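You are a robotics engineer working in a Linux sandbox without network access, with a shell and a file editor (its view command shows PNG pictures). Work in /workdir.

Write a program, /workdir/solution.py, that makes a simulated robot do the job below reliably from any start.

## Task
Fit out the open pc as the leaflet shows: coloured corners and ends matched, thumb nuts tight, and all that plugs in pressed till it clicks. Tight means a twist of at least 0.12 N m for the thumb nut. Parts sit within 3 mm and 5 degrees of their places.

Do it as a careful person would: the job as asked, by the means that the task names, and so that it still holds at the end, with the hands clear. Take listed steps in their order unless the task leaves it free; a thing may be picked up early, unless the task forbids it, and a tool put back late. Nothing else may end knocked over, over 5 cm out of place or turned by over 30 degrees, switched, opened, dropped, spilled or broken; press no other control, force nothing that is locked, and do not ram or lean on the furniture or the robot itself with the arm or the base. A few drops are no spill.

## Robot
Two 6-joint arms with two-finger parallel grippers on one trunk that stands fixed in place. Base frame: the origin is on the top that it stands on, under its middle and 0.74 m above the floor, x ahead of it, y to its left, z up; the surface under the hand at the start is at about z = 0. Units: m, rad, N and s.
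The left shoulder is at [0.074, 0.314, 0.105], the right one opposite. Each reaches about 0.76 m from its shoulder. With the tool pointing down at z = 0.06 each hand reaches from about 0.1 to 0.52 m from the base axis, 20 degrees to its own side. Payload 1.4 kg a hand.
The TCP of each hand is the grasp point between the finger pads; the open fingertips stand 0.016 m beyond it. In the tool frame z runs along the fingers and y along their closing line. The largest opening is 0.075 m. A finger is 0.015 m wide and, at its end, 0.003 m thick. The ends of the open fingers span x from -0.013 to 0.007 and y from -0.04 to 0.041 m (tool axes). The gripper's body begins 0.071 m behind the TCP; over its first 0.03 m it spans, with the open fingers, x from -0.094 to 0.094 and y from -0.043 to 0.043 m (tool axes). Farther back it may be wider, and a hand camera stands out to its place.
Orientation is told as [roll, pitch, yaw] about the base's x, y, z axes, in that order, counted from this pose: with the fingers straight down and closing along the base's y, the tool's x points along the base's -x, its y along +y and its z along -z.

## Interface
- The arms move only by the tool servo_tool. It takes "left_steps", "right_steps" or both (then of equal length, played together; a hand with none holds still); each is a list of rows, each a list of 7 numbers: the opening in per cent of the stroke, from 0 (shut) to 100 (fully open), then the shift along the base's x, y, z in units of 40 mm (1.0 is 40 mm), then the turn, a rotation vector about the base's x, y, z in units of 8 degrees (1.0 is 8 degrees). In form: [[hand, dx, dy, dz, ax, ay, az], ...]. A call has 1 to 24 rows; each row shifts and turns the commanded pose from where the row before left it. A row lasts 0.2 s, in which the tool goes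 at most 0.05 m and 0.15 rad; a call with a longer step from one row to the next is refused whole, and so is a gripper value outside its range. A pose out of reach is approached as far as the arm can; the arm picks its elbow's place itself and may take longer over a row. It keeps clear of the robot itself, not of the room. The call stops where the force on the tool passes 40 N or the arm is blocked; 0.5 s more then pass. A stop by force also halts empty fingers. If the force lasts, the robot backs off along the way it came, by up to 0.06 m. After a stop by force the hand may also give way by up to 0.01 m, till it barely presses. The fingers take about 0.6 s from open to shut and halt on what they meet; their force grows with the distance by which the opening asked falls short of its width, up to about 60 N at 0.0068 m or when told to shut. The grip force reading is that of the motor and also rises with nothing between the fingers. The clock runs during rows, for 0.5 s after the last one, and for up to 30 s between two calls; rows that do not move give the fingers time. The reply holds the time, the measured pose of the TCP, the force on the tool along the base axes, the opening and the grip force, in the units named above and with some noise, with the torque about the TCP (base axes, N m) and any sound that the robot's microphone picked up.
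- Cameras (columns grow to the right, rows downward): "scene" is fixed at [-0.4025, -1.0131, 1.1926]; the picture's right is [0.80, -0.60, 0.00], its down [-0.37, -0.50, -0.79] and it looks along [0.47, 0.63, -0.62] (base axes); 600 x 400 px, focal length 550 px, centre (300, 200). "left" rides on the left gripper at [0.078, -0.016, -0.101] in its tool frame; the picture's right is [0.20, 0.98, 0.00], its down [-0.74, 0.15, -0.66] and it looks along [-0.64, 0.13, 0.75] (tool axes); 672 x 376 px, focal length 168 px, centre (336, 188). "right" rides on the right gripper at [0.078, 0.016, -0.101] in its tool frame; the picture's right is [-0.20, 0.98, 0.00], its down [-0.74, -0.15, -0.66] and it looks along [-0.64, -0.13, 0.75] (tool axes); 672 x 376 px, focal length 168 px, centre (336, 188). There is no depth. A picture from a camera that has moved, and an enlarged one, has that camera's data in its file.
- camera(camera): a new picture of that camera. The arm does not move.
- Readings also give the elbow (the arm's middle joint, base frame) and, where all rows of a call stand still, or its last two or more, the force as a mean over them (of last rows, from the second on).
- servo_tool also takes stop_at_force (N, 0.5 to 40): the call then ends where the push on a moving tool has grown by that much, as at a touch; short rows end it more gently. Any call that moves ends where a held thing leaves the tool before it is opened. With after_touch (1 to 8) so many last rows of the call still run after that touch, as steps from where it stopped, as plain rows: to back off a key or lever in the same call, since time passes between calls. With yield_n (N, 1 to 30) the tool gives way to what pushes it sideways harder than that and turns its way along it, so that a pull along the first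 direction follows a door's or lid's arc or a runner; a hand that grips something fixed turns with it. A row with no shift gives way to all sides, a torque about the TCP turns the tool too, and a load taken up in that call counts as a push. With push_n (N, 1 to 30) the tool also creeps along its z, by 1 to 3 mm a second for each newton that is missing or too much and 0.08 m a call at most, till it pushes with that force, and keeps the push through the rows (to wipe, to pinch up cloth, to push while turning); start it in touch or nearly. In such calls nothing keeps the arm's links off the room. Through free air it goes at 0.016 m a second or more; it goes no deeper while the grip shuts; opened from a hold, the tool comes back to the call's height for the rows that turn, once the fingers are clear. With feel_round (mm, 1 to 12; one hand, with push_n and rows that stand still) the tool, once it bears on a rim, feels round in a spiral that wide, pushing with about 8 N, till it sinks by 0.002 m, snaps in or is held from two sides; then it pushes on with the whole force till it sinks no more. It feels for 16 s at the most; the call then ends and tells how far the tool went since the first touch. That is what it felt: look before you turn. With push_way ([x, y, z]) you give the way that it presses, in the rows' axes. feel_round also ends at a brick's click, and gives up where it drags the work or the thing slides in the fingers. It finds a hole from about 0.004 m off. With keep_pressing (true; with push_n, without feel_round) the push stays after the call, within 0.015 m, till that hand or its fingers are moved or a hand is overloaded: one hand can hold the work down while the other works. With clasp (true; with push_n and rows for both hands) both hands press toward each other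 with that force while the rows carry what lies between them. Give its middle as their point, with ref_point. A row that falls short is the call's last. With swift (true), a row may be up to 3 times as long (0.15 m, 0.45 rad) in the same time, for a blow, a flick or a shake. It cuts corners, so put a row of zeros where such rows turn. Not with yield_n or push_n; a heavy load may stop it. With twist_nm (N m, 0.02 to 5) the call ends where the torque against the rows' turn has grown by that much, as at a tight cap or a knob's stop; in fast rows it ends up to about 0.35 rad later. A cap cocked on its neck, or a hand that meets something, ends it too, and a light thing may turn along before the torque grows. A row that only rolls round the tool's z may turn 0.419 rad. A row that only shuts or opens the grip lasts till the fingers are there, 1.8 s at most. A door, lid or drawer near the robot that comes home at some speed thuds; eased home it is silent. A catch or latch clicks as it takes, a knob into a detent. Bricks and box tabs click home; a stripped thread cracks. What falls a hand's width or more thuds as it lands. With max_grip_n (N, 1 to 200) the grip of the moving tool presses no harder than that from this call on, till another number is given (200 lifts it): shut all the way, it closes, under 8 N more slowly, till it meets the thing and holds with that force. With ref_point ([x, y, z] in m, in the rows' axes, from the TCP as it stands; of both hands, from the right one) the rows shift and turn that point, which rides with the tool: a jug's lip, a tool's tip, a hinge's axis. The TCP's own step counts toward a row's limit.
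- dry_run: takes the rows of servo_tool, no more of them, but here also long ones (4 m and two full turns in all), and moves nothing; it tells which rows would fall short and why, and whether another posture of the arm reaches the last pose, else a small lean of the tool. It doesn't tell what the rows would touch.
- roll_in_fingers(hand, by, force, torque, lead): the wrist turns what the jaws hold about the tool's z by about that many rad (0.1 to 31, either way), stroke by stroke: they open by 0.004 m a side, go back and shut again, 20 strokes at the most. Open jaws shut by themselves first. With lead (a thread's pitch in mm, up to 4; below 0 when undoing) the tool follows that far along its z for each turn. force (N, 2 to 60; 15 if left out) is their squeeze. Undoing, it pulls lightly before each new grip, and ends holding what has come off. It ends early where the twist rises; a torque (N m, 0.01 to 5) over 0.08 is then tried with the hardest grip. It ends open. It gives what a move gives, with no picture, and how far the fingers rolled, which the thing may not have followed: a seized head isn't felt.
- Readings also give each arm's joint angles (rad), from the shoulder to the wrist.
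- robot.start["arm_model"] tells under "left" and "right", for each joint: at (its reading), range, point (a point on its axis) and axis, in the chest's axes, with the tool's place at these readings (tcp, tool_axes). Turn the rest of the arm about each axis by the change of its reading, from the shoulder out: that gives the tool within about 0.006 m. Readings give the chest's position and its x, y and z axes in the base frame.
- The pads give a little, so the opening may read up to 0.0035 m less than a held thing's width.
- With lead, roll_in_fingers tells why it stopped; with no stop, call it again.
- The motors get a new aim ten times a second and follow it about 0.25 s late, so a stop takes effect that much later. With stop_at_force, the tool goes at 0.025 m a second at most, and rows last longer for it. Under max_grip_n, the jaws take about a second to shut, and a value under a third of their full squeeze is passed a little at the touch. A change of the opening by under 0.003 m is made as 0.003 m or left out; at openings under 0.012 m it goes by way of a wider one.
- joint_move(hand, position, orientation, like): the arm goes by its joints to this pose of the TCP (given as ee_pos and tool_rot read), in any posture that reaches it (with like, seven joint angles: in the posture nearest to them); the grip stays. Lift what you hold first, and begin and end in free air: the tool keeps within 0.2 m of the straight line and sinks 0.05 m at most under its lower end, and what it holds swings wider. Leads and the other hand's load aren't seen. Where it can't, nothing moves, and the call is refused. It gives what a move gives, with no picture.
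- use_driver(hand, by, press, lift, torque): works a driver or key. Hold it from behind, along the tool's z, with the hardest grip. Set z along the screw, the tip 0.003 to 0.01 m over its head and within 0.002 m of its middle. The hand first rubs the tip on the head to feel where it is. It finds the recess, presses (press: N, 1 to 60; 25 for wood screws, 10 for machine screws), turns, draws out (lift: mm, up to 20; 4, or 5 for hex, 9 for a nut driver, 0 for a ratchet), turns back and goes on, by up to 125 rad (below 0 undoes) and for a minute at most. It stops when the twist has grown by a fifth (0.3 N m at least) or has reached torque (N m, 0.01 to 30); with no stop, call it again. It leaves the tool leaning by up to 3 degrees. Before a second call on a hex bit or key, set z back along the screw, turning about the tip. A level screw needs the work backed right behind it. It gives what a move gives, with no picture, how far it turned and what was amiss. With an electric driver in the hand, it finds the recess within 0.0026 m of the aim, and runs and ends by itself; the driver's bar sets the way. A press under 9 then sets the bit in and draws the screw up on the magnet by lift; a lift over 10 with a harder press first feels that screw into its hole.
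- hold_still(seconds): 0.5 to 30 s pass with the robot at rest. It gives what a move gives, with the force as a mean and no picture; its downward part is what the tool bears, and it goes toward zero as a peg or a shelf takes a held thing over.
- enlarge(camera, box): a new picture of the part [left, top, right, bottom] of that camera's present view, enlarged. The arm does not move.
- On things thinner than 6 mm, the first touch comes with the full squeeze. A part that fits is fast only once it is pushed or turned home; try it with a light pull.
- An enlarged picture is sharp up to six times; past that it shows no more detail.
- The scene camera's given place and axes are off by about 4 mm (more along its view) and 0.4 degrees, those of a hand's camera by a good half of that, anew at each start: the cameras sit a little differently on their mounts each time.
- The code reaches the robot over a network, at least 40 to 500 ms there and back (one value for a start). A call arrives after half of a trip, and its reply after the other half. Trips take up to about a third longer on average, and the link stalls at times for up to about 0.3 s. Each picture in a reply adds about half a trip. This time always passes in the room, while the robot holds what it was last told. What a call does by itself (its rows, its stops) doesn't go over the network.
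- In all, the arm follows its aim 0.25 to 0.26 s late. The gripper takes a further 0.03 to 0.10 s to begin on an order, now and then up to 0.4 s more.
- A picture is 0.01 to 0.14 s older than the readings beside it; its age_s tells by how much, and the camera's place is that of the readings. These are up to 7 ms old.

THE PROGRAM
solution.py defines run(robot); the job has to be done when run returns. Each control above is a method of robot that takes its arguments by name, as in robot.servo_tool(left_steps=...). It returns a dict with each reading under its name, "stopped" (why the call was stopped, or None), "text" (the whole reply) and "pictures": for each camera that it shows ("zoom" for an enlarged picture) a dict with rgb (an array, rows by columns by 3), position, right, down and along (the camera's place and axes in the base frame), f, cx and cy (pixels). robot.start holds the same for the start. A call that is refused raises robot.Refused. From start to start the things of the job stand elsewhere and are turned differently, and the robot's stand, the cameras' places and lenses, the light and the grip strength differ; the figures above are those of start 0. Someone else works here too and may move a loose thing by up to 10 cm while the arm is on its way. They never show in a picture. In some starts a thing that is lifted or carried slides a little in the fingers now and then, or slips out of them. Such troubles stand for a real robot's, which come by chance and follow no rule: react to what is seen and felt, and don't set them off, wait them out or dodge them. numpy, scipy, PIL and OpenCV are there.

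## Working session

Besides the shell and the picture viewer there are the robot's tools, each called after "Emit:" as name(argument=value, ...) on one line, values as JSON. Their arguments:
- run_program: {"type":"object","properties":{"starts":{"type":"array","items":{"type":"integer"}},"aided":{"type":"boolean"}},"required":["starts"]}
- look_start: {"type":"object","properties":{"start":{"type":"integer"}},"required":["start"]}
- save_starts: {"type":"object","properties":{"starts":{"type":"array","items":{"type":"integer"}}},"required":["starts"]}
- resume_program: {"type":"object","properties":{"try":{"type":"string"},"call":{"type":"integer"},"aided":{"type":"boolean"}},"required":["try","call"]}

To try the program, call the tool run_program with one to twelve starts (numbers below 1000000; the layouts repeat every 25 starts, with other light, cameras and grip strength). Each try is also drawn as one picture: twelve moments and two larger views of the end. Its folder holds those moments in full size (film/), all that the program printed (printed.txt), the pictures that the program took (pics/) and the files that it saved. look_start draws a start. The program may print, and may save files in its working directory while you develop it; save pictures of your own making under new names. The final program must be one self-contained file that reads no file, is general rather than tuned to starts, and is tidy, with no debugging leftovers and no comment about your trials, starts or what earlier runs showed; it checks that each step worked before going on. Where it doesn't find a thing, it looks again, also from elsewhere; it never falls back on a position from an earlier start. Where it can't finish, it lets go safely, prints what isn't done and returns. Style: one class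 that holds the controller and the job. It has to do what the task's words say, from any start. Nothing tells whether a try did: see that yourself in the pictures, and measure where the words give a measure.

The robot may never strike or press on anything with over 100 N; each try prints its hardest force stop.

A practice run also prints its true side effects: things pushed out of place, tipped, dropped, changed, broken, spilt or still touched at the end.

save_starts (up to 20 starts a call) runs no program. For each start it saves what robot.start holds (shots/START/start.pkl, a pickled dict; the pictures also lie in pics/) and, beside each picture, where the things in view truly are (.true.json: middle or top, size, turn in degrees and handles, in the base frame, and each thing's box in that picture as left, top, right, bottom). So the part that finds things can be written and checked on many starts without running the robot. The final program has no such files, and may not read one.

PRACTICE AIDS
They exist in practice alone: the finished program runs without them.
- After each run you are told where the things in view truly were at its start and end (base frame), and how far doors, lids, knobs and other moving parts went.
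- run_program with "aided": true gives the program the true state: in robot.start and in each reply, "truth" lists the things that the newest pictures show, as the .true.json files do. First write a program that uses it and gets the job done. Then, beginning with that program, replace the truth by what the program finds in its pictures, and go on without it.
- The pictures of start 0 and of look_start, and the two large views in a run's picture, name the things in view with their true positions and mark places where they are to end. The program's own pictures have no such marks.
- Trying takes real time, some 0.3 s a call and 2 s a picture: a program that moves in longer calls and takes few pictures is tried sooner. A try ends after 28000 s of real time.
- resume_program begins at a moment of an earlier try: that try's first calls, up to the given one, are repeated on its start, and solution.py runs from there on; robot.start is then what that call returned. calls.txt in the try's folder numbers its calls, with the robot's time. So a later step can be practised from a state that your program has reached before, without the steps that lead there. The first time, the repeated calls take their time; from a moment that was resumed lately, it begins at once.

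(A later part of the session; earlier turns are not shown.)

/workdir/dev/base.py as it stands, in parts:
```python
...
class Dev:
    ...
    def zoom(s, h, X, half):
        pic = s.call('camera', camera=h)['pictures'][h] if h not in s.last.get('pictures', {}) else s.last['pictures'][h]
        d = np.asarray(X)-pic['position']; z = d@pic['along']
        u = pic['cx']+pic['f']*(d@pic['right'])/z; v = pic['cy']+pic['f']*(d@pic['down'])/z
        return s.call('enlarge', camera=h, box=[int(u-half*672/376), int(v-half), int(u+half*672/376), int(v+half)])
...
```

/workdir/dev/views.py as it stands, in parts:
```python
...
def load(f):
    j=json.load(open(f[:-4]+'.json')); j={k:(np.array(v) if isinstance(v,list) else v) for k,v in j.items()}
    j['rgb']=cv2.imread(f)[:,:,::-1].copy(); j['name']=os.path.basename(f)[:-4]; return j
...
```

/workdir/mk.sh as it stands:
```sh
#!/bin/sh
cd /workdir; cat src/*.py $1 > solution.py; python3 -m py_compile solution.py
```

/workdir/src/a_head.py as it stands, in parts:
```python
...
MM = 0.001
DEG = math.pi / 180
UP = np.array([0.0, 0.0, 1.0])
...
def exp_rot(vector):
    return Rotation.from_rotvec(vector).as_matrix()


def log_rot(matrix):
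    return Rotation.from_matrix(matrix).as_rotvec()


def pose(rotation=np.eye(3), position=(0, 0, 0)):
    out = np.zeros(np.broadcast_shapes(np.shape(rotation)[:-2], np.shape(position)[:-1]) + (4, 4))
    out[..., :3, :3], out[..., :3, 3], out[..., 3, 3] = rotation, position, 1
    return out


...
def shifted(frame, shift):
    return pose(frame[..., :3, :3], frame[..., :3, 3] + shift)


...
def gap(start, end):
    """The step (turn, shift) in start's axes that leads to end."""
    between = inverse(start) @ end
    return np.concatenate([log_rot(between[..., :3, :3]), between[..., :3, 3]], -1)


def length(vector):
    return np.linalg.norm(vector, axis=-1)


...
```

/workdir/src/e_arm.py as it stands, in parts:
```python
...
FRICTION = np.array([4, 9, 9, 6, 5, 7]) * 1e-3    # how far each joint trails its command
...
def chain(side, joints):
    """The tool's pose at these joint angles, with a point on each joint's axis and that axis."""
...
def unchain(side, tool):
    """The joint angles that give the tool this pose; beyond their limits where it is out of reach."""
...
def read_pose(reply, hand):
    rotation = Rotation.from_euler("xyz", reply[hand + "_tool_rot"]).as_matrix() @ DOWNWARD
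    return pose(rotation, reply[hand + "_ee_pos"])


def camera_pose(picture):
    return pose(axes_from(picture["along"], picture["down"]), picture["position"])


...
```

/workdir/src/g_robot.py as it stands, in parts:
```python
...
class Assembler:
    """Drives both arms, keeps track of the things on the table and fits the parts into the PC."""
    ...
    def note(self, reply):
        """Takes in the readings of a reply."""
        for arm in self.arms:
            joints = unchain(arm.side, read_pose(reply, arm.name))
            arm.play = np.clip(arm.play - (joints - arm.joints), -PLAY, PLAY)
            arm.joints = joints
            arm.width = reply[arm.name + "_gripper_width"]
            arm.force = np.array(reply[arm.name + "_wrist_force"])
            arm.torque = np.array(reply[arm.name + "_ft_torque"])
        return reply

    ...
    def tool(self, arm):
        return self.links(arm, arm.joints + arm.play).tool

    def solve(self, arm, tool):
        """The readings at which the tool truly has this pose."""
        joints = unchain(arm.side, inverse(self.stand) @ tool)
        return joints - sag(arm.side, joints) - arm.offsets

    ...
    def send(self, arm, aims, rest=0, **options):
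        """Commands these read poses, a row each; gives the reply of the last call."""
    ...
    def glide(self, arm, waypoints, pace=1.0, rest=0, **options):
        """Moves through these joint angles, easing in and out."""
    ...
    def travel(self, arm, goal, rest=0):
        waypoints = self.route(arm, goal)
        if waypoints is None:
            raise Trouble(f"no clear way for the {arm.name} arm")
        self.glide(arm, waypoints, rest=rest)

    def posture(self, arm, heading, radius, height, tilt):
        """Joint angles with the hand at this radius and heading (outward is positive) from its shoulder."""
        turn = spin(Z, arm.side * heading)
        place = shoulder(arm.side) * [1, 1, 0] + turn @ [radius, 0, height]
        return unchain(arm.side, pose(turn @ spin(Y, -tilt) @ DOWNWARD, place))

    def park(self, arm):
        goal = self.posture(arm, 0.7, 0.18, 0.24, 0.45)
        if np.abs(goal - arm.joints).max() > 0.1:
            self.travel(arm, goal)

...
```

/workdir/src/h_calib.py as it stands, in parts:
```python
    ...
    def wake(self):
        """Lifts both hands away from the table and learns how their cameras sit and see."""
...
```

```bash
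cd /workdir && cat > exp/e8.py <<'EOF'

def run(robot):
    import pickle
    np.set_printoptions(precision=1,suppress=True,linewidth=170)
    a=Assembler(robot); a.wake(); log=[]; rnd=np.random.default_rng(1)
    for arm,post in ((a.arms[0],(-0.3,0.36,0.11,0.0)),(a.arms[0],(-0.5,0.5,0.12,0.35)),(a.arms[1],(-0.2,0.25,0.11,0.0))):
        q0=a.posture(arm,*post); a.travel(arm,q0,rest=2); T0=chain(arm.side,q0).tool; centre=np.zeros(6)
        for k in range(5):
            T=shifted(T0@pose(exp_rot(rnd.normal(size=3)*0.02)),rnd.normal(size=3)*0.004*(1 if k%2 else .3)); goal=unchain(arm.side,T); out=[]
            way=np.zeros(6)
            for it in range(5):
                before=arm.joints; err=goal-before
                way=np.where(np.abs(err)>0.3e-3,np.sign(err),way)
                cmd=goal+centre+FRICTION*way*0.8
                r=a.send(arm,chain(arm.side,cmd).tool[None],1)
                err=goal-arm.joints; stuck=(np.abs(arm.joints-before)<0.25e-3)&(np.abs(err)>0.3e-3)
                centre+=np.where(np.abs(err)>0.3e-3,err,0)+stuck*0.25*FRICTION*np.sign(err)
                g=gap(T,chain(arm.side,arm.joints).tool); out.append('%.1f/%.2f'%(length(g[3:])*1e3,length(g[:3])/DEG))
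                log.append(dict(side=arm.side,cmd=cmd,q=arm.joints,goal=goal,before=before,F=arm.force,T=arm.torque,t=r['time_s']))
            print(*out,centre*1e3)
        a.park(arm)
    print(r['text'][-900:]); print([k for k in r])
    pickle.dump(log,open('log.pkl','wb'))
EOF
./mk.sh exp/e8.py
```

```text
(no output)
```

Emit:
run_program(starts=[0])

```text
start 0: the program ran to its end; ended at 115 s after 89 calls; force stops 0; side effects: none; picture: runs/014_start0/film.png
truly, at the start (base frame, m): processor middle [0.266, -0.085, 0.023], turned -94.0 degrees; large heat sink middle [0.41, -0.112, 0.018], turned -90.0 degrees; white case fan middle [0.254, -0.191, 0.036], turned -94.0 degrees; power supply middle [0.502, -0.119, 0.028], turned -2.0 degrees; thumb nut middle [0.201, 0.102, 0.008], turned 88.0 degrees; thumb nut middle [0.42, -0.264, 0.008], turned -79.0 degrees; thumb nut middle [0.107, 0.056, 0.008], turned -118.0 degrees; small heat sink middle [0.383, -0.207, 0.01], turned -91.0 degrees; memory module middle [0.212, 0.428, 0.029], turned -93.0 degrees; memory module middle [0.256, 0.425, 0.029], turned -93.0 degrees; graphics card middle [0.352, 0.421, 0.043], turned -93.0 degrees; network card middle [0.573, 0.384, 0.006], turned 8.0 degrees; disk drive middle [0.4, 0.418, 0.046], turned -93.0 degrees; disk drive middle [0.445, 0.415, 0.046], turned -93.0 degrees; plus key cap middle [0.424, -0.331, 0.006], turned -82.0 degrees; num lock key cap middle [0.348, -0.334, 0.006], turned -108.0 degrees
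truly, at the end (base frame, m): processor middle [0.266, -0.085, 0.023], turned -94.0 degrees; large heat sink middle [0.41, -0.112, 0.018], turned -90.0 degrees; white case fan middle [0.254, -0.191, 0.036], turned -94.0 degrees; power supply middle [0.502, -0.119, 0.028], turned -2.0 degrees; thumb nut middle [0.42, -0.264, 0.008], turned -79.0 degrees; thumb nut middle [0.215, -0.149, 0.011], turned -163.0 degrees; red cooler fan middle [0.616, -0.173, 0.008], turned 65.0 degrees; memory module middle [0.212, 0.428, 0.029], turned -93.0 degrees; memory module middle [0.256, 0.425, 0.029], turned -93.0 degrees; graphics card middle [0.352, 0.421, 0.043], turned -93.0 degrees; network card middle [0.573, 0.384, 0.006], turned 8.0 degrees; disk drive middle [0.4, 0.418, 0.046], turned -93.0 degrees; disk drive middle [0.445, 0.415, 0.046], turned -93.0 degrees; two key cap middle [0.276, -0.442, 0.006], turned -108.0 degrees; three key cap middle [0.279, -0.386, 0.006], turned -68.0 degrees; one key cap middle [0.279, -0.336, 0.006], turned -71.0 degrees
1.2/0.39 0.5/0.38 1.9/0.31 2.8/0.33 2.8/0.42 [ 2.5  0.4 -7.3  4.9 -0.8 -2.5]
2.3/0.24 1.1/0.27 1.4/0.70 1.7/0.56 2.4/0.46 [-1.4 -2.8 -1.2  1.4  1.6  3.1]
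1.6/0.50 2.1/0.62 3.2/0.48 2.9/0.50 3.9/0.56 [-0.8 -0.6  8.6 -7.5  1.8 -1.2]
3.3/0.53 3.3/0.45 2.7/0.40 1.7/0.22 4.5/0.73 [-1.  -5.4 -4.3  1.3 -3.2  1.6]
2.3/0.74 3.7/0.75 4.7/0.79 3.1/0.76 1.8/0.51 [ 0.4  0.2 -5.9  3.6  4.6 -1.6]
3.9/0.59 7.6/0.87 9.1/1.17 7.0/1.10 7.7/0.81 [  1.7  -4.  -16.8  11.2   4.9   3.7]
5.3/0.49 0.8/0.40 1.5/0.35 1.5/0.33 7.3/0.88 [ -4.7   3.5 -25.8  14.9   2.   -4.1]
5.5/0.42 3.5/0.37 6.1/0.77 4.2/0.44 3.1/0.47 [ 3.4  2.5 -1.2  1.8  4.8  3.8]
1.1/0.38 1.4/0.35 2.2/0.38 6.5/0.71 4.9/0.57 [  1.8   6.5 -20.1  12.9  -0.1  -2. ]
2.2/0.66 2.3/0.61 3.1/0.69 1.5/0.50 3.1/0.83 [-3.8 -1.  -4.5  1.8  3.8  4.9]
4.3/1.13 5.1/1.44 3.5/0.99 3.5/0.96 3.2/0.84 [-1.8 -0.4 -4.3 -3.9 -0.4  1.7]
2.0/0.46 1.4/0.48 0.4/0.46 0.4/0.35 1.3/0.47 [ 2.3  2.2 -5.3  0.9  0.8 -2.9]
0.5/0.58 0.7/0.48 0.8/0.51 0.7/0.67 0.8/0.53 [-3.2  0.3 -2.2  1.  -3.7 -0.7]
0.5/0.21 0.7/0.42 1.1/0.52 0.9/0.75 0.9/0.53 [ 2.1  0.9 -0.7 -0.6  3.1 -0.8]
1.0/0.23 1.9/0.39 1.4/0.25 2.5/0.21 3.9/0.29 [-1.6 -3.7  6.7 -5.1  1.1 -4. ]
time_s: 112.2
left_ee_pos: [0.1992, 0.4167, 0.2399]
left_tool_rot: [0.004, -0.456, 0.695]
left_wrist_force: [0.3, -0.1, 0.6]
left_ft_torque: [0.02, -0.02, -0.05]
left_gripper_width: 0.075
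left_finger_force: 0.0
left_joint angles: [-0.693, -0.464, 0.0, 1.714, 1.436, 1.576, 0.002]
left_elbow: [-0.015, 0.2369, 0.341]
right_ee_pos: [0.3055, -0.2483, 0.1141]
right_tool_rot: [-0.016, 0.013, 0.208]
right_wrist_force: [0.2, -0.4, -0.4]
right_ft_torque: [0.01, -0.03, 0.03]
right_gripper_width: 0.075
right_finger_force: 0.0
right_joint angles: [0.216, 0.098, 0.0, 1.768, 1.288, 1.587, 0.009]
right_elbow: [0.105, -0.2901, 0.3681]
right joints allow a turn about the tool's z of: [2.094, -2.094]
chest position: [-0.0002, -0.0001, 0.1051]
chest axes: [[1.0, 0.0, 0.0], [0.0, 1.0, 0.0], [0.0, 0.0, 1.0]]
['stopped', 'text', 'time_s', 'left_ee_pos', 'left_tool_rot', 'left_wrist_force', 'left_ft_torque', 'left_gripper_width', 'left_finger_force', 'left_joint angles', 'left_elbow', 'right_ee_pos', 'right_tool_rot', 'right_wrist_force', 'right_ft_torque', 'right_gripper_width', 'right_finger_force', 'right_joint angles', 'right_elbow', "right joints allow a turn about the tool's z of", 'chest position', 'chest axes', 'pictures', 'short']
```

```bash
cd /workdir && cat > dev/fr.py <<'EOF'
exec(open('/workdir/dev/lib.py').read())
L=pickle.load(open(sys.argv[1]+'/log.pkl','rb'))
np.set_printoptions(precision=1,suppress=True,linewidth=200,formatter={'float':lambda x:'%5.1f'%x})
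for d in L[:14]+L[25:45]:
    print('ask',(d['cmd']-d['before'])*1e3,'moved',(d['q']-d['before'])*1e3,'lead',(d['cmd']-d['q'])*1e3)
E=[];Tq=[]
for d in L:
    c=chain(d['side'],d['q']); Jv=np.cross(c.axes,c.tool[:3,3]-c.points); Tq.append(Jv@d['F']+c.axes@d['T']); E.append(d['cmd']-d['q'])
E=np.array(E);Tq=np.array(Tq)
for j in range(6):
    A=np.c_[E[:,j],np.ones(len(E))]; s=np.linalg.lstsq(A,Tq[:,j],rcond=None)[0]; print(j,'K %.1f c %.3f'%tuple(s),'res %.3f'%(Tq[:,j]-A@s).std(),'sd %.3f'%Tq[:,j].std())
EOF
python3 dev/fr.py runs/014_start0
```

```text
ask [ -5.3  26.7 -34.1  35.7  -8.8 -14.3] moved [ -4.0  17.4 -21.3  22.0  -8.9 -10.0] lead [ -1.3   9.3 -12.8  13.6   0.1  -4.4]
ask [  7.0  11.4 -18.4  22.4  12.1   8.1] moved [  2.9   8.2 -14.2  18.0   4.1   1.9] lead [  4.1   3.3  -4.1   4.4   8.1   6.1]
ask [ -3.3 -17.2  19.0 -14.4   8.1  -5.7] moved [ -2.1 -13.6  23.3 -17.7   4.9  -0.1] lead [ -1.2  -3.5  -4.4   3.3   3.1  -5.6]
ask [  6.3  18.4 -33.4  21.5  -9.8  -8.0] moved [  3.8  13.7 -32.8  20.1  -6.9  -3.2] lead [  2.5   4.7  -0.7   1.3  -2.9  -4.8]
ask [ -6.6 -15.8  31.8 -19.9   7.1   9.1] moved [ -6.0  -9.0  31.9 -20.0   3.9   6.0] lead [ -0.7  -6.8  -0.1   0.1   3.2   3.1]
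ask [ 16.6  19.3 -49.2  25.4  18.8   6.7] moved [ 14.4  12.4 -42.8  22.4  13.9   3.4] lead [  2.2   6.9  -6.4   3.0   4.9   3.3]
ask [ -7.7  -8.3  16.2 -13.3   6.6   3.3] moved [ -5.2  -0.5   6.3  -5.9   5.0   1.8] lead [ -2.5  -7.8   9.8  -7.5   1.6   1.5]
ask [  5.5  -8.1  11.6  -8.3  -9.7 -11.3] moved [  3.9  -2.1   5.2  -3.1  -8.9 -10.1] lead [  1.7  -6.0   6.5  -5.2  -0.8  -1.1]
ask [ -6.9  10.2 -11.3   6.6  12.8  18.6] moved [ -4.5   5.8 -11.4   6.8  10.8  14.5] lead [ -2.4   4.4   0.1  -0.1   2.0   4.2]
ask [  6.3 -14.0  22.6 -14.2 -11.2 -13.0] moved [  4.5  -3.9  16.6 -10.9  -8.9 -10.5] lead [  1.8 -10.1   6.0  -3.4  -2.4  -2.5]
ask [ -6.5 -29.0  33.8 -29.3  13.3  30.5] moved [ -4.0 -20.9  26.7 -24.4  12.0  27.0] lead [ -2.5  -8.1   7.1  -4.9   1.3   3.5]
ask [  6.1   8.2   8.2  -6.4 -11.1 -13.0] moved [  3.9   0.9   9.0  -5.1 -10.1 -12.1] lead [  2.2   7.3  -0.8  -1.3  -1.0  -0.8]
ask [ -6.0   8.4 -23.0  12.0  12.8  17.2] moved [ -4.4   6.9 -26.8  13.1   7.1  11.6] lead [ -1.6   1.5   3.8  -1.1   5.7   5.6]
ask [  7.4 -18.8  37.1 -20.2  -3.7 -10.4] moved [  5.1  -6.1  29.9 -12.9  -0.2  -6.9] lead [  2.4 -12.7   7.2  -7.3  -3.5  -3.4]
ask [-23.0 -35.9  68.9 -53.4 -52.5 -18.8] moved [-20.5 -29.5  76.7 -53.5 -50.9 -18.2] lead [ -2.5  -6.5  -7.8   0.1  -1.6  -0.6]
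ask [  4.6   8.6 -37.1  14.7   8.8  15.6] moved [  3.8   9.9 -57.9  23.5   3.1  11.1] lead [  0.8  -1.2  20.8  -8.9   5.7   4.5]
ask [ -8.8 -24.8  78.2 -37.1  -3.0 -12.8] moved [ -6.0 -12.5  81.2 -33.0  -4.0 -11.4] lead [ -2.8 -12.2  -3.0  -4.0   1.0  -1.5]
ask [  6.5   5.6 -55.6  20.0  12.3  15.0] moved [  4.2   1.4 -58.3  17.5   5.9   8.8] lead [  2.3   4.2   2.7   2.5   6.3   6.2]
ask [ -5.4   6.2  37.3 -10.1  -4.3  -8.5] moved [ -4.0   3.0  46.9 -16.6  -5.2  -6.6] lead [ -1.5   3.2  -9.6   6.4   0.9  -1.9]
ask [ 39.1 -36.5  23.7 -27.0  75.6  30.2] moved [ 38.2 -34.2  29.7 -26.8  73.7  27.2] lead [  0.9  -2.3  -5.9  -0.2   1.9   3.0]
ask [ -9.6  20.9  -2.2  -6.9 -13.1 -14.6] moved [ -6.7   4.1  12.3 -15.6 -12.7  -9.0] lead [ -2.9  16.9 -14.6   8.7  -0.4  -5.6]
ask [  6.1  21.7 -37.6  27.3  13.2   8.2] moved [  5.1   7.9 -19.8  16.1  12.0   7.5] lead [  0.9  13.8 -17.7  11.1   1.2   0.6]
ask [ -8.0  -3.7   7.9  -5.7 -13.1 -15.5] moved [ -3.4  -3.7   8.7  -7.2  -3.9  -9.6] lead [ -4.6   0.0  -0.9   1.5  -9.3  -5.8]
ask [  2.7  15.0   1.6   1.5 -11.7  10.1] moved [  4.2   4.4  20.2  -8.6  -9.7   8.6] lead [ -1.5  10.7 -18.6  10.1  -2.0   1.5]
ask [-23.5  19.1 -84.2  63.6  -8.1 -19.5] moved [-20.3  14.1 -79.0  59.9  -3.9 -15.2] lead [ -3.1   5.0  -5.2   3.7  -4.1  -4.2]
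ask [  8.1 -15.0  37.0 -21.9  -6.3  12.4] moved [  5.9 -13.2  53.1 -27.9  -1.4   9.3] lead [  2.1  -1.8 -16.2   6.0  -4.9   3.2]
ask [ -5.4  20.2 -55.9  27.4  -5.6 -11.8] moved [ -4.7   9.8 -49.8  20.9  -1.9 -10.0] lead [ -0.7  10.4  -6.1   6.5  -3.7  -1.8]
ask [  9.3  -6.3  32.7 -12.2   5.5  15.6] moved [  6.3  -7.4  48.5 -21.1   5.1  10.6] lead [  2.9   1.1 -15.8   8.9   0.3   5.0]
ask [ -6.3  20.6 -54.3  30.5 -11.6 -10.6] moved [ -6.4  10.9 -45.9  23.9 -12.4  -8.8] lead [  0.2   9.7  -8.4   6.6   0.8  -1.8]
ask [ -1.8  45.0 -62.1  65.9  -5.9 -11.2] moved [  0.1  35.5 -49.8  57.3  -0.4 -10.3] lead [ -2.0   9.5 -12.3   8.5  -5.5  -0.9]
ask [ -5.1   9.5 -16.1  10.5 -11.8  11.2] moved [ -1.6  -2.0   5.3  -5.3  -3.6   7.0] lead [ -3.5  11.5 -21.4  15.7  -8.2   4.2]
ask [ -4.1  13.3 -30.5  22.9 -10.9 -13.1] moved [ -3.2   3.6  -4.4   6.0  -7.6  -7.7] lead [ -0.9   9.7 -26.1  16.9  -3.3  -5.4]
ask [  8.1  -6.5 -30.8  18.1   9.7   7.5] moved [  5.5  -8.4 -17.6   8.9   4.9   0.5] lead [  2.6   1.9 -13.2   9.2   4.7   7.0]
ask [ -6.6  22.9  14.1  -8.1   4.7   8.1] moved [ -5.2   9.2  27.0 -16.3   0.8   4.5] lead [ -1.4  13.7 -12.9   8.1   3.9   3.6]
0 K -44.1 c -0.001 res 0.225 sd 0.251
1 K 21.0 c 0.028 res 0.642 sd 0.660
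2 K -54.0 c -0.185 res 1.012 sd 1.104
3 K 64.7 c -0.132 res 0.857 sd 0.926
4 K 5.4 c -0.010 res 0.102 sd 0.104
5 K -5.4 c -0.001 res 0.042 sd 0.047
```

```bash
cd /workdir && cat > exp/e9.py <<'EOF'

def run(robot):
    import pickle
    a=Assembler(robot); a.wake(); log=[]; rnd=np.random.default_rng(1)
    arm=a.arms[0]; post=(-0.3,0.36,0.11,0.0) if robot.start['left_ee_pos'][1]>0.45 else (-0.5,0.5,0.12,0.35)
    q0=a.posture(arm,*post); a.travel(arm,q0,rest=2); cmd=q0.copy()
    for j in range(6):
        for d in [10,10,5,5,-5,-5,-5,-5,-5,-5,-5,-5,-5,5,5,5]:
            new=cmd+np.eye(6)[j]*d*1e-3
            r=a.send(arm,chain(arm.side,np.linspace(cmd,new,4)[1:]).tool,0); cmd=new
            log.append(dict(j=j,side=arm.side,cmd=cmd,q=arm.joints,F=arm.force,T=arm.torque,t=r['time_s'],ja=r['left_joint angles'],pos=r['left_ee_pos'],rot=r['left_tool_rot']))
    print(post,r['left_joint angles'],r['left_ee_pos'],r['left_tool_rot'],r['left_wrist_force'])
    pickle.dump(log,open('log.pkl','wb'))
EOF
./mk.sh exp/e9.py; python3 -c "
import pickle
for s in range(6): print(s,pickle.load(open(f'/workdir/shots/{s}/start.pkl','rb'))['left_ee_pos'])"
```

```text
0 [0.2153, 0.5124, 0.1097]
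1 [0.3972, 0.2965, 0.1018]
2 [0.3961, 0.2962, 0.11]
3 [0.2263, 0.5067, 0.109]
4 [0.2345, 0.4998, 0.1094]
5 [0.397, 0.2968, 0.1093]
```

Emit:
run_program(starts=[0,1])

```text
start 0: the program ran to its end; ended at 144 s after 105 calls; force stops 0; side effects: none; picture: runs/015_start0/film.png
truly, at the start (base frame, m): processor middle [0.266, -0.085, 0.023], turned -94.0 degrees; large heat sink middle [0.41, -0.112, 0.018], turned -90.0 degrees; white case fan middle [0.254, -0.191, 0.036], turned -94.0 degrees; power supply middle [0.502, -0.119, 0.028], turned -2.0 degrees; thumb nut middle [0.201, 0.102, 0.008], turned 88.0 degrees; thumb nut middle [0.42, -0.264, 0.008], turned -79.0 degrees; thumb nut middle [0.107, 0.056, 0.008], turned -118.0 degrees; small heat sink middle [0.383, -0.207, 0.01], turned -91.0 degrees; memory module middle [0.212, 0.428, 0.029], turned -93.0 degrees; memory module middle [0.256, 0.425, 0.029], turned -93.0 degrees; graphics card middle [0.352, 0.421, 0.043], turned -93.0 degrees; network card middle [0.573, 0.384, 0.006], turned 8.0 degrees; disk drive middle [0.4, 0.418, 0.046], turned -93.0 degrees; disk drive middle [0.445, 0.415, 0.046], turned -93.0 degrees; plus key cap middle [0.424, -0.331, 0.006], turned -82.0 degrees; num lock key cap middle [0.348, -0.334, 0.006], turned -108.0 degrees
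truly, at the end (base frame, m): processor middle [0.266, -0.085, 0.023], turned -94.0 degrees; large heat sink middle [0.41, -0.112, 0.018], turned -90.0 degrees; white case fan middle [0.254, -0.191, 0.036], turned -94.0 degrees; power supply middle [0.502, -0.119, 0.028], turned -2.0 degrees; thumb nut middle [0.42, -0.264, 0.008], turned -79.0 degrees; thumb nut middle [0.107, 0.056, 0.008], turned -118.0 degrees; thumb nut middle [0.215, -0.149, 0.011], turned -163.0 degrees; red cooler fan middle [0.616, -0.173, 0.008], turned 65.0 degrees; small heat sink middle [0.383, -0.207, 0.01], turned -91.0 degrees; memory module middle [0.212, 0.428, 0.029], turned -93.0 degrees; memory module middle [0.256, 0.425, 0.029], turned -93.0 degrees; graphics card middle [0.352, 0.421, 0.043], turned -93.0 degrees; network card middle [0.573, 0.384, 0.006], turned 8.0 degrees; disk drive middle [0.4, 0.418, 0.046], turned -93.0 degrees; disk drive middle [0.445, 0.415, 0.046], turned -93.0 degrees; open pc middle [0.368, 0.12, 0.02], turned -90.0 degrees
(-0.3, 0.36, 0.11, 0.0) [0.298, 0.529, 0.0, 1.215, 1.4, 1.569, -0.005] [0.4045, 0.194, 0.1099] [-0.002, 0.002, -0.304] [0.8, -0.1, 0.0]

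start 1: the program ran to its end; ended at 144 s after 105 calls; force stops 0; side effects: none; picture: runs/015_start1/film.png
truly, at the start (base frame, m): processor middle [0.268, -0.392, 0.023], turned -93.0 degrees; large heat sink middle [0.151, -0.414, 0.018], turned 149.0 degrees; white case fan middle [0.259, -0.498, 0.036], turned -93.0 degrees; power supply middle [0.531, -0.41, 0.028], turned 94.0 degrees; thumb nut middle [0.397, -0.433, 0.008], turned 21.0 degrees; thumb nut middle [0.188, -0.262, 0.008], turned 24.0 degrees; thumb nut middle [0.187, -0.015, 0.008], turned 88.0 degrees; thumb nut middle [0.332, -0.406, 0.016], turned 81.0 degrees; red cooler fan middle [0.533, -0.504, 0.008], turned 179.0 degrees; small heat sink middle [0.392, -0.381, 0.01], turned 135.0 degrees; memory module middle [0.206, 0.185, 0.029], turned -104.0 degrees; memory module middle [0.248, 0.174, 0.029], turned -104.0 degrees; graphics card middle [0.342, 0.151, 0.043], turned -104.0 degrees; network card middle [0.291, 0.26, 0.017], turned -78.0 degrees; disk drive middle [0.388, 0.138, 0.046], turned -104.0 degrees; disk drive middle [0.433, 0.127, 0.046], turned -104.0 degrees
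truly, at the end (base frame, m): processor middle [0.268, -0.392, 0.023], turned -93.0 degrees; large heat sink middle [0.151, -0.414, 0.018], turned 149.0 degrees; white case fan middle [0.259, -0.498, 0.036], turned -93.0 degrees; power supply middle [0.531, -0.41, 0.028], turned 94.0 degrees; thumb nut middle [0.397, -0.433, 0.008], turned 21.0 degrees; thumb nut middle [0.188, -0.262, 0.008], turned 24.0 degrees; thumb nut middle [0.187, -0.015, 0.008], turned 88.0 degrees; thumb nut middle [0.332, -0.406, 0.016], turned 81.0 degrees; red cooler fan middle [0.533, -0.504, 0.008], turned 179.0 degrees; small heat sink middle [0.392, -0.381, 0.01], turned 135.0 degrees; memory module middle [0.206, 0.185, 0.029], turned -104.0 degrees; memory module middle [0.248, 0.174, 0.029], turned -104.0 degrees; graphics card middle [0.342, 0.151, 0.043], turned -104.0 degrees; network card middle [0.291, 0.26, 0.017], turned -78.0 degrees; disk drive middle [0.388, 0.138, 0.046], turned -104.0 degrees; disk drive middle [0.433, 0.127, 0.046], turned -104.0 degrees
(-0.5, 0.5, 0.12, 0.35) [0.497, 0.866, 0.0, 0.604, 1.323, 1.567, -0.005] [0.4991, 0.0617, 0.1195] [-0.002, -0.349, -0.503] [0.9, -0.4, 0.8]
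```

```bash
cd /workdir && cat > dev/fr2.py <<'EOF'
exec(open('/workdir/dev/lib.py').read())
np.set_printoptions(precision=1,suppress=True,linewidth=200,formatter={'float':lambda x:'%5.1f'%x})
for r in sorted(glob.glob('runs/015_*')):
    L=pickle.load(open(r+'/log.pkl','rb')); print(r)
    for j in range(6):
        D=[d for d in L if d['j']==j]
        print(j,'lead',np.array([(d['cmd']-d['q'])[j] for d in D])*1e3)
        print('  ja ',np.array([(d['cmd']-np.delete(d['ja'],2))[j] for d in D])*1e3)
        T=[]
        for d in D:
            c=chain(d['side'],d['q']); Jv=np.cross(c.axes,c.tool[:3,3]-c.points); T.append((Jv@d['F']+c.axes@d['T'])[j])
        print('  tq ',np.array(T)*10,'others sd',np.array([(d['cmd']-d['q']) for d in D]).std(0)*1e3)
EOF
python3 dev/fr2.py
```

```text
runs/015_start0
0 lead [  3.5   5.8   5.6   4.2   3.6   0.3  -1.0   0.9   1.8   1.1   0.1   0.2   1.8   5.8   6.4   6.8]
  ja  [  5.0   6.0   6.0   4.0   4.0  -1.0  -1.0   1.0   1.0   2.0   0.0   0.0   2.0   6.0   7.0   7.0]
  tq  [  3.1  -1.1  -0.9  -0.9  -0.0   3.6   0.2   0.5   1.7  -0.1  -2.1   0.4  -2.7  -0.4   1.6   0.1] others sd [  2.5   0.8   1.6   2.0   1.2   1.7]
1 lead [  9.9   4.8   8.9   8.3   2.9  -0.6  -1.5  -6.9  -8.0  -5.4  -9.5 -13.8  -5.1   0.6   1.8   4.8]
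  ja  [ 10.0   4.0   9.0   9.0   2.0  -1.0  -3.0  -6.0  -8.0  -6.0  -9.0 -12.0  -3.0   2.0   2.0   7.0]
  tq  [  1.7   1.3   0.8  -0.1   4.4  -2.9   7.7   3.5   2.1   3.2   7.5   3.7   1.0  -1.6   0.4  -4.6] others sd [  1.4   6.8   4.0   2.7   1.7   0.8]
2 lead [  1.1   1.2  -5.6  -0.0   0.1   3.8   2.1   5.8   2.8   3.7   4.8   0.1   5.8   3.3   3.3   2.4]
  ja  [  0.5   2.5  -6.5  -0.5   0.5   2.5   4.5   4.5   2.5   4.5   4.5  -0.5   7.5   1.5   3.5   1.5]
  tq  [  7.2 -13.9   3.7   6.1   4.2 -15.1  -9.3   5.8  16.9  11.3   0.7  -1.5 -11.1 -11.2  -3.8   2.3] others sd [  1.5   3.7   2.7   2.1   1.2   0.9]
3 lead [  4.1   0.2   3.9  -1.7  -6.5  -6.2  -8.9  -6.0  -5.5  -2.0  -3.9  -4.5  -4.0   2.0   4.3  -0.9]
  ja  [  6.1   0.1   3.1  -0.9  -5.9  -4.9  -8.9  -6.9  -5.9  -2.9  -3.9  -5.9  -3.9   1.1   3.1  -0.9]
  tq  [ -1.0  14.5  -3.3  -1.5   3.1   3.7   1.8   2.0   1.3  -2.8  -5.4   1.3  -3.4  -4.0  -8.7   9.9] others sd [  1.2   0.9   2.0   4.0   1.4   0.9]
4 lead [  3.0   6.0   4.0  11.0   6.0   1.0  -4.0  -2.0  -6.0  -5.0  -7.0  -7.0  -8.0  -3.0   2.0  -0.0]
  ja  [  2.8   5.8   3.8  10.8   5.8   0.8  -4.2  -2.2  -5.2  -5.2  -7.2  -6.2  -8.2  -3.2   1.8  -0.2]
  tq  [ -0.7  -1.8  -1.8  -0.2  -1.1  -0.6  -0.7   1.6   0.8  -1.2  -0.1   0.9   0.3  -0.6  -0.3  -0.0] others sd [  1.4   1.3   2.4   2.2   5.4   1.1]
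5 lead [  5.9   7.9   7.6   6.3   0.0  -0.7  -4.2  -1.6   0.0   0.4  -4.6  -4.2  -4.0   1.1   5.4   5.7]
  ja  [  5.0   8.0   8.0   6.0   1.0   1.0  -4.0  -2.0  -0.0   2.0  -3.0  -5.0  -5.0  -0.0   5.0   5.0]
  tq  [ -0.1  -0.3  -0.1  -0.7  -0.5   0.2   0.4   0.6   0.1   0.4   0.4   0.3   0.3   0.4   0.7  -0.2] others sd [  1.0   0.9   1.8   1.3   0.2   4.4]
runs/015_start1
0 lead [  1.5  -0.4   1.0   0.3  -0.3  -3.1  -3.4  -4.8  -3.5  -3.2  -4.0  -2.5  -0.9  -1.1   2.6   2.3]
  ja  [  2.0   0.0   1.0   1.0   0.0  -4.0  -3.0  -5.0  -3.0  -3.0  -4.0  -2.0   0.0   0.0   3.0   3.0]
  tq  [ -2.6   0.1  -0.2  -5.0   2.1   3.1   0.5  -0.8   3.6  -0.2   7.9  -2.8  -1.4   0.7  -0.4  -1.0] others sd [  2.3   5.1  11.0   5.8   1.1   1.2]
1 lead [  3.3  15.3  -0.4   5.5  -5.8 -11.6  -3.3 -10.6 -19.5 -15.2 -17.6 -26.5 -14.4  -6.7  -7.4  -1.9]
  ja  [  2.7  10.7  -1.3   3.7  -5.3 -10.3  -8.3 -13.3 -20.3 -14.3 -16.3 -21.3 -17.3 -12.3  -7.3  -4.3]
  tq  [ 20.1 -13.6  -4.6  -2.4   2.7   3.1   3.7   6.2   3.5  -1.7   3.7  18.8  -8.5   6.1  -6.3   0.2] others sd [  1.2  10.1  19.1  10.6   2.3   0.7]
2 lead [  2.6  -1.9  -0.4  -0.4   1.0  13.9 -13.2  -0.0  12.0 -11.1  -7.2 -16.8  -5.2 -10.3   4.3  17.0]
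  ja  [  3.6   1.6   2.6  -0.4  -4.4  10.6 -15.4   1.6  10.6  -4.4  -7.4 -23.4  -9.4  -5.4   6.6   9.6]
  tq  [ -8.2 -24.0  20.2 -24.9   6.2  -4.8  -5.0 -14.1 -24.6 -12.5  16.1  -0.8   7.6   0.1 -23.7 -19.9] others sd [  1.2   5.2   9.4   4.6   1.3   0.9]
3 lead [ -7.9   6.6  -5.5   6.2  -9.0 -22.3 -19.9 -19.2 -29.8 -27.7 -23.7 -37.2 -34.2 -18.2 -22.9 -12.9]
  ja  [ -8.7  10.3  -7.7   2.3  -9.7 -17.7 -19.7 -18.7 -27.7 -23.7 -25.7 -33.7 -31.7 -21.7 -19.7 -13.7]
  tq  [  9.4 -10.2 -18.1  -8.4   8.2 -21.8 -25.3 -20.9 -23.7  -5.8  18.6 -21.9  17.3 -25.9   2.8  20.1] others sd [  1.2   9.2  22.4  12.5   1.3   0.8]
4 lead [  4.6  10.9   6.8   9.3   6.4  -0.7  -1.3   2.8  -2.2   1.9  -3.1  -0.4  -1.0   3.7   9.0   9.0]
  ja  [  4.8  10.8   7.8   8.8   5.8  -1.2  -1.2   2.8  -2.2   1.8  -3.2   0.8  -1.2   3.8   8.8   8.8]
  tq  [ -2.3  -0.3  -0.5  -0.2   0.3  -0.5   0.4   0.1   0.7   0.3  -1.3  -1.6  -0.9  -0.3   0.2  -0.5] others sd [  1.2   4.5  13.9   7.6   4.5   0.6]
5 lead [  6.1   2.9   3.0   9.3   3.2  -0.7  -5.9  -4.6  -8.9  -7.6  -6.1  -4.2  -3.7   1.5   1.7   6.2]
  ja  [  5.0   3.0   2.0   9.0   2.0  -1.0  -8.0  -6.0  -9.0  -9.0  -5.0  -5.0  -5.0  -0.0  -0.0   5.0]
  tq  [ -0.7   0.1  -0.3   0.7  -0.3   0.0   0.2   0.3  -0.3   0.2   0.2   0.6  -0.4   0.5  -0.1  -0.1] others sd [  0.8   3.4   8.1   5.3   2.4   5.3]
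```

```bash
cd /workdir && cat > exp/e9.py <<'EOF'

def run(robot):
    import pickle
    np.set_printoptions(precision=1,suppress=True,linewidth=200,formatter={'float':lambda x:'%5.1f'%x})
    a=Assembler(robot); a.wake(); log=[]; rnd=np.random.default_rng(1)
    arm=a.arms[0]; post=(-0.5,0.46,0.12,0.3)
    q0=a.posture(arm,*post); a.travel(arm,q0,rest=2); T0=chain(1,q0).tool; T=T0
    def show(tag,r):
        P=chain(1,arm.joints).tool; print('%-9s %5.1f'%(tag,r['time_s']),(P[:3,3]-T[:3,3])*1e3,log_rot(P[:3,:3]@T[:3,:3].T)*1e3,(unchain(1,T)-arm.joints)*1e3,arm.force)
    for k in range(3): show('hold',a.note(robot.hold_still(seconds=.5)))
    for k in range(3): show('zero',a.send(arm,T[None],0))
    for k in range(2): show('zero6',a.send(arm,T[None],5))
    for d,n in (((0,0,-5),3),((0,0,-5),3),((0,0,-5),10),((3,0,0),3),((3,0,0),10),((0,0,-1),1)):
        new=shifted(T,np.array(d)*MM); r=a.send(arm,np.array([shifted(T,np.array(d)*MM*s) for s in np.arange(1,n+1)/n]),0); T=new; show(str(d).replace(' ',''),r)
        for k in range(3): show('hold',a.note(robot.hold_still(seconds=.5)))
EOF
./mk.sh exp/e9.py
```

```text
(no output)
```

Emit:
run_program(starts=[0])

```text
start 0: the program ran to its end; ended at 57 s after 41 calls; force stops 0; side effects: none; picture: runs/016_start0/film.png
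truly, at the start (base frame, m): processor middle [0.266, -0.085, 0.023], turned -94.0 degrees; large heat sink middle [0.41, -0.112, 0.018], turned -90.0 degrees; white case fan middle [0.254, -0.191, 0.036], turned -94.0 degrees; power supply middle [0.502, -0.119, 0.028], turned -2.0 degrees; thumb nut middle [0.201, 0.102, 0.008], turned 88.0 degrees; thumb nut middle [0.42, -0.264, 0.008], turned -79.0 degrees; thumb nut middle [0.107, 0.056, 0.008], turned -118.0 degrees; small heat sink middle [0.383, -0.207, 0.01], turned -91.0 degrees; memory module middle [0.212, 0.428, 0.029], turned -93.0 degrees; memory module middle [0.256, 0.425, 0.029], turned -93.0 degrees; graphics card middle [0.352, 0.421, 0.043], turned -93.0 degrees; network card middle [0.573, 0.384, 0.006], turned 8.0 degrees; disk drive middle [0.4, 0.418, 0.046], turned -93.0 degrees; disk drive middle [0.445, 0.415, 0.046], turned -93.0 degrees; plus key cap middle [0.424, -0.331, 0.006], turned -82.0 degrees; num lock key cap middle [0.348, -0.334, 0.006], turned -108.0 degrees
truly, at the end (base frame, m): processor middle [0.266, -0.085, 0.023], turned -94.0 degrees; large heat sink middle [0.41, -0.112, 0.018], turned -90.0 degrees; white case fan middle [0.254, -0.191, 0.036], turned -94.0 degrees; power supply middle [0.502, -0.119, 0.028], turned -2.0 degrees; thumb nut middle [0.42, -0.264, 0.008], turned -79.0 degrees; thumb nut middle [0.107, 0.056, 0.008], turned -118.0 degrees; thumb nut middle [0.215, -0.149, 0.011], turned -163.0 degrees; red cooler fan middle [0.616, -0.173, 0.008], turned 65.0 degrees; small heat sink middle [0.383, -0.207, 0.01], turned -91.0 degrees; memory module middle [0.212, 0.428, 0.029], turned -93.0 degrees; memory module middle [0.256, 0.425,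 0.029], turned -93.0 degrees; graphics card middle [0.352, 0.421, 0.043], turned -93.0 degrees; network card middle [0.573, 0.384, 0.006], turned 8.0 degrees; disk drive middle [0.4, 0.418, 0.046], turned -93.0 degrees; disk drive middle [0.445, 0.415, 0.046], turned -93.0 degrees; open pc middle [0.368, 0.12, 0.02], turned -90.0 degrees
   28.0 [ -0.1   0.8   1.9] [ -0.0  -0.0   3.0] [  1.5   0.7   6.5  -7.2  -0.4  -1.5] [  0.9   0.3   1.8]
hold       29.2 [ -0.1   0.8   1.9] [ -0.0  -0.0   3.0] [  1.5   0.7   6.5  -7.2  -0.4  -1.5] [  0.6   0.3   1.1]
(0,0,-5)   30.7 [ -0.3   0.2   0.0] [  1.4   2.6   3.0] [  0.1  -2.1   3.7  -4.7  -0.8  -2.8] [  7.9  -4.2   3.1]
hold       31.9 [ -0.4   0.6  -1.2] [  2.4   4.4   2.0] [  0.8  -2.2  -0.6  -2.2  -0.4  -1.2] [  2.0  -1.3   1.1]
hold       33.2 [ -0.4   0.6  -1.2] [  2.4   4.4   2.0] [  0.8  -2.2  -0.6  -2.2  -0.4  -1.2] [  1.4  -0.5  -0.6]
hold       34.5 [ -0.4   0.6  -1.2] [  3.3   6.1   2.0] [  0.8  -4.9   4.1  -6.2  -0.3  -1.2] [  2.0  -0.2   1.0]
(0,0,-5)   37.2 [ -0.1   0.0  -2.2] [  3.3   6.1   2.0] [ -0.0  -7.2   3.8  -3.6  -0.6  -2.0] [  2.4  -1.2   1.1]
hold       38.5 [ -0.2   0.4  -2.4] [  3.3   6.1   2.0] [  0.6  -5.5   0.3  -1.8  -0.4  -1.3] [  2.1  -2.1   0.8]
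hold       39.7 [ -0.3   0.4  -2.4] [  3.3   6.1   2.0] [  0.5  -5.1  -0.5  -1.5  -0.4  -1.4] [  1.6   0.0   0.7]
hold       41.0 [ -0.3   0.4  -2.4] [  3.3   6.1   2.0] [  0.5  -5.1  -0.5  -1.5  -0.4  -1.4] [  1.9  -0.7   0.3]
(3,0,0)    42.3 [ -0.6   0.2   0.4] [ -1.0  -1.8   3.0] [ -0.2   5.8  -8.2   4.4  -0.9  -3.1] [ -2.0   1.3  -1.5]
hold       43.6 [ -0.5   0.2   0.4] [ -1.0  -1.8   3.0] [ -0.1   5.3  -7.4   4.1  -0.9  -3.0] [ -2.2   1.7  -0.5]
hold       44.8 [ -0.5   0.2   0.4] [ -1.0  -1.8   3.0] [ -0.1   5.3  -7.4   4.1  -0.9  -3.0] [ -2.5   1.6  -0.6]
hold       46.1 [ -0.5   0.2   0.5] [ -1.0  -1.8   3.0] [ -0.1   5.2  -6.9   3.7  -0.9  -3.0] [ -2.0   0.6  -0.2]
(3,0,0)    48.8 [ -0.9  -0.6   1.4] [ -2.4  -4.4   2.0] [ -2.0   8.5  -9.2   5.7  -1.2  -3.9] [ -1.6   1.3  -1.7]
hold       50.1 [ -0.9  -0.6   1.4] [ -2.4  -4.4   2.0] [ -2.0   8.5  -9.2   5.7  -1.2  -3.9] [ -2.3   1.7  -0.5]
hold       51.3 [ -0.9  -0.6   1.4] [ -2.4  -4.4   2.0] [ -2.0   8.5  -9.2   5.7  -1.2  -3.9] [ -2.0   0.5  -1.0]
hold       52.6 [ -0.8  -0.6   1.4] [ -3.3  -6.1   2.0] [ -1.9  10.8 -13.2   9.4  -1.1  -3.8] [ -2.3   0.5  -1.2]
(0,0,-1)   53.5 [ -0.6  -0.6   2.0] [ -2.4  -4.4   3.0] [ -1.7   6.6  -3.5   2.0  -1.4  -4.5] [ -1.9   1.5  -0.3]
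hold       54.8 [ -0.6  -0.6   2.0] [ -2.4  -4.4   3.0] [ -1.7   6.6  -3.5   2.0  -1.4  -4.5] [ -2.1   0.6   0.2]
hold       56.0 [ -0.6  -0.6   2.0] [ -2.4  -4.4   3.0] [ -1.7   6.6  -3.5   2.0  -1.4  -4.5] [ -1.2   0.8  -0.8]
hold       57.3 [ -0.6  -0.6   2.0] [ -2.4  -4.4   3.0] [ -1.7   6.6  -3.5   2.0  -1.4  -4.5] [ -1.1   1.1  -0.7]
```

```bash
cd /workdir && python3 - <<'EOF'
import re
s=open('src/e_arm.py').read()
s=s.replace('''def camera_pose(picture):''','''def read_joints(reply, hand, side):
    """The joint angles, with the last digits that the tool's place adds to them."""
    joints = np.delete(reply[hand + "_joint angles"], 2)
    links = chain(side, joints)
    levers = np.cross(links.axes, links.tool[:3, 3] - links.points)
    miss = reply[hand + "_ee_pos"] - links.tool[:3, 3]
    return joints + levers @ np.linalg.solve(levers.T @ levers + 0.01 * np.eye(3), miss)


def camera_pose(picture):''')
open('src/e_arm.py','w').write(s)
s=open('src/g_robot.py').read()
s=s.replace('''            joints = unchain(arm.side, read_pose(reply, arm.name))
            arm.play''','''            joints = read_joints(reply, arm.name, arm.side)
            arm.play''')
open('src/g_robot.py','w').write(s)
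EOF
cat > dev/t.py <<'EOF'
exec(open('/workdir/dev/lib.py').read())
L=pickle.load(open('runs/015_start1/log.pkl','rb'))
E=np.array([chain(1,np.delete(d['ja'],2)).tool[:3,3]-d['pos'] for d in L])*1e3; print(E.mean(0),E.std(0))
E=np.array([read_joints({'l_joint angles':d['ja'],'l_ee_pos':d['pos']},'l',1)-np.delete(d['ja'],2) for d in L])*1e3; print(E.mean(0),E.std(0))
print(json.load(open(sorted(glob.glob('runs/013_start0/pics/*zoom.json'))[5])))
EOF
python3 dev/t.py
cat > exp/e8.py <<'EOF'

def run(robot):
    np.set_printoptions(precision=1,suppress=True,linewidth=200,formatter={'float':lambda x:'%4.1f'%x})
    a=Assembler(robot); a.wake(); rnd=np.random.default_rng(1); res={}
    for arm,post in ((a.arms[0],(-0.3,0.36,0.09,0.0)),(a.arms[0],(-0.5,0.5,0.1,0.35)),(a.arms[1],(-0.2,0.28,0.1,0.0))):
      for ff,gain in ((0,.7),(0,1),(.35,.7),(.6,.5)):
        q0=a.posture(arm,*post); a.travel(arm,q0+rnd.normal(size=6)*.04+[0,-.12,0,0,0,0]); T0=chain(arm.side,q0).tool
        a.glide(arm,[unchain(arm.side,shifted(T0,UP*.016))],rest=3); trim=np.zeros(6); out=[]; way=np.zeros(6)
        T0=shifted(T0@pose(exp_rot(rnd.normal(size=3)*0.01)),rnd.normal(size=3)*[.0015,.0015,0])
        for h in (10,6,4,3,2,1,0):
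            T=shifted(T0,UP*h*MM); goal=unchain(arm.side,T); err=goal-arm.joints
            way=np.clip(err/1e-3,-1,1)
            old=unchain(arm.side,arm.aim); cmd=goal+trim+FRICTION*way*ff
            s=np.array([.15,.5,.85,1])[:,None]
            a.send(arm,chain(arm.side,old+s*(cmd-old)).tool,3)
            trim+=gain*(goal-arm.joints); P=chain(arm.side,arm.joints).tool; d=P[:3,3]-T[:3,3]
            out.append([length(d[:2])*1e3,abs(d[2])*1e3,length(log_rot(P[:3,:3]@T[:3,:3].T))*1e3])
        res.setdefault((ff,gain),[]).append(out)
      a.park(arm)
    for k,v in res.items(): v=np.mean(v,0); print(k,'xy',v[:,0],'z',v[:,1],'rot',v[:,2])
EOF
./mk.sh exp/e8.py
```

```text
[0.04 0.05 0.05] [0.23 0.27 0.33]
[ 0.12  0.07  0.05  0.02 -0.04  0.01] [0.51 0.57 0.34 0.54 0.17 0.04]
{'position': [0.1371, 0.1975, 0.2966], 'right': [0.5719, 0.815, -0.0932], 'down': [0.3751, -0.1587, 0.9133], 'along': [0.7296, -0.5573, -0.3966], 'f': 336.9, 'cx': 40.4, 'cy': 376.0, 'age_s': 0.053}
```

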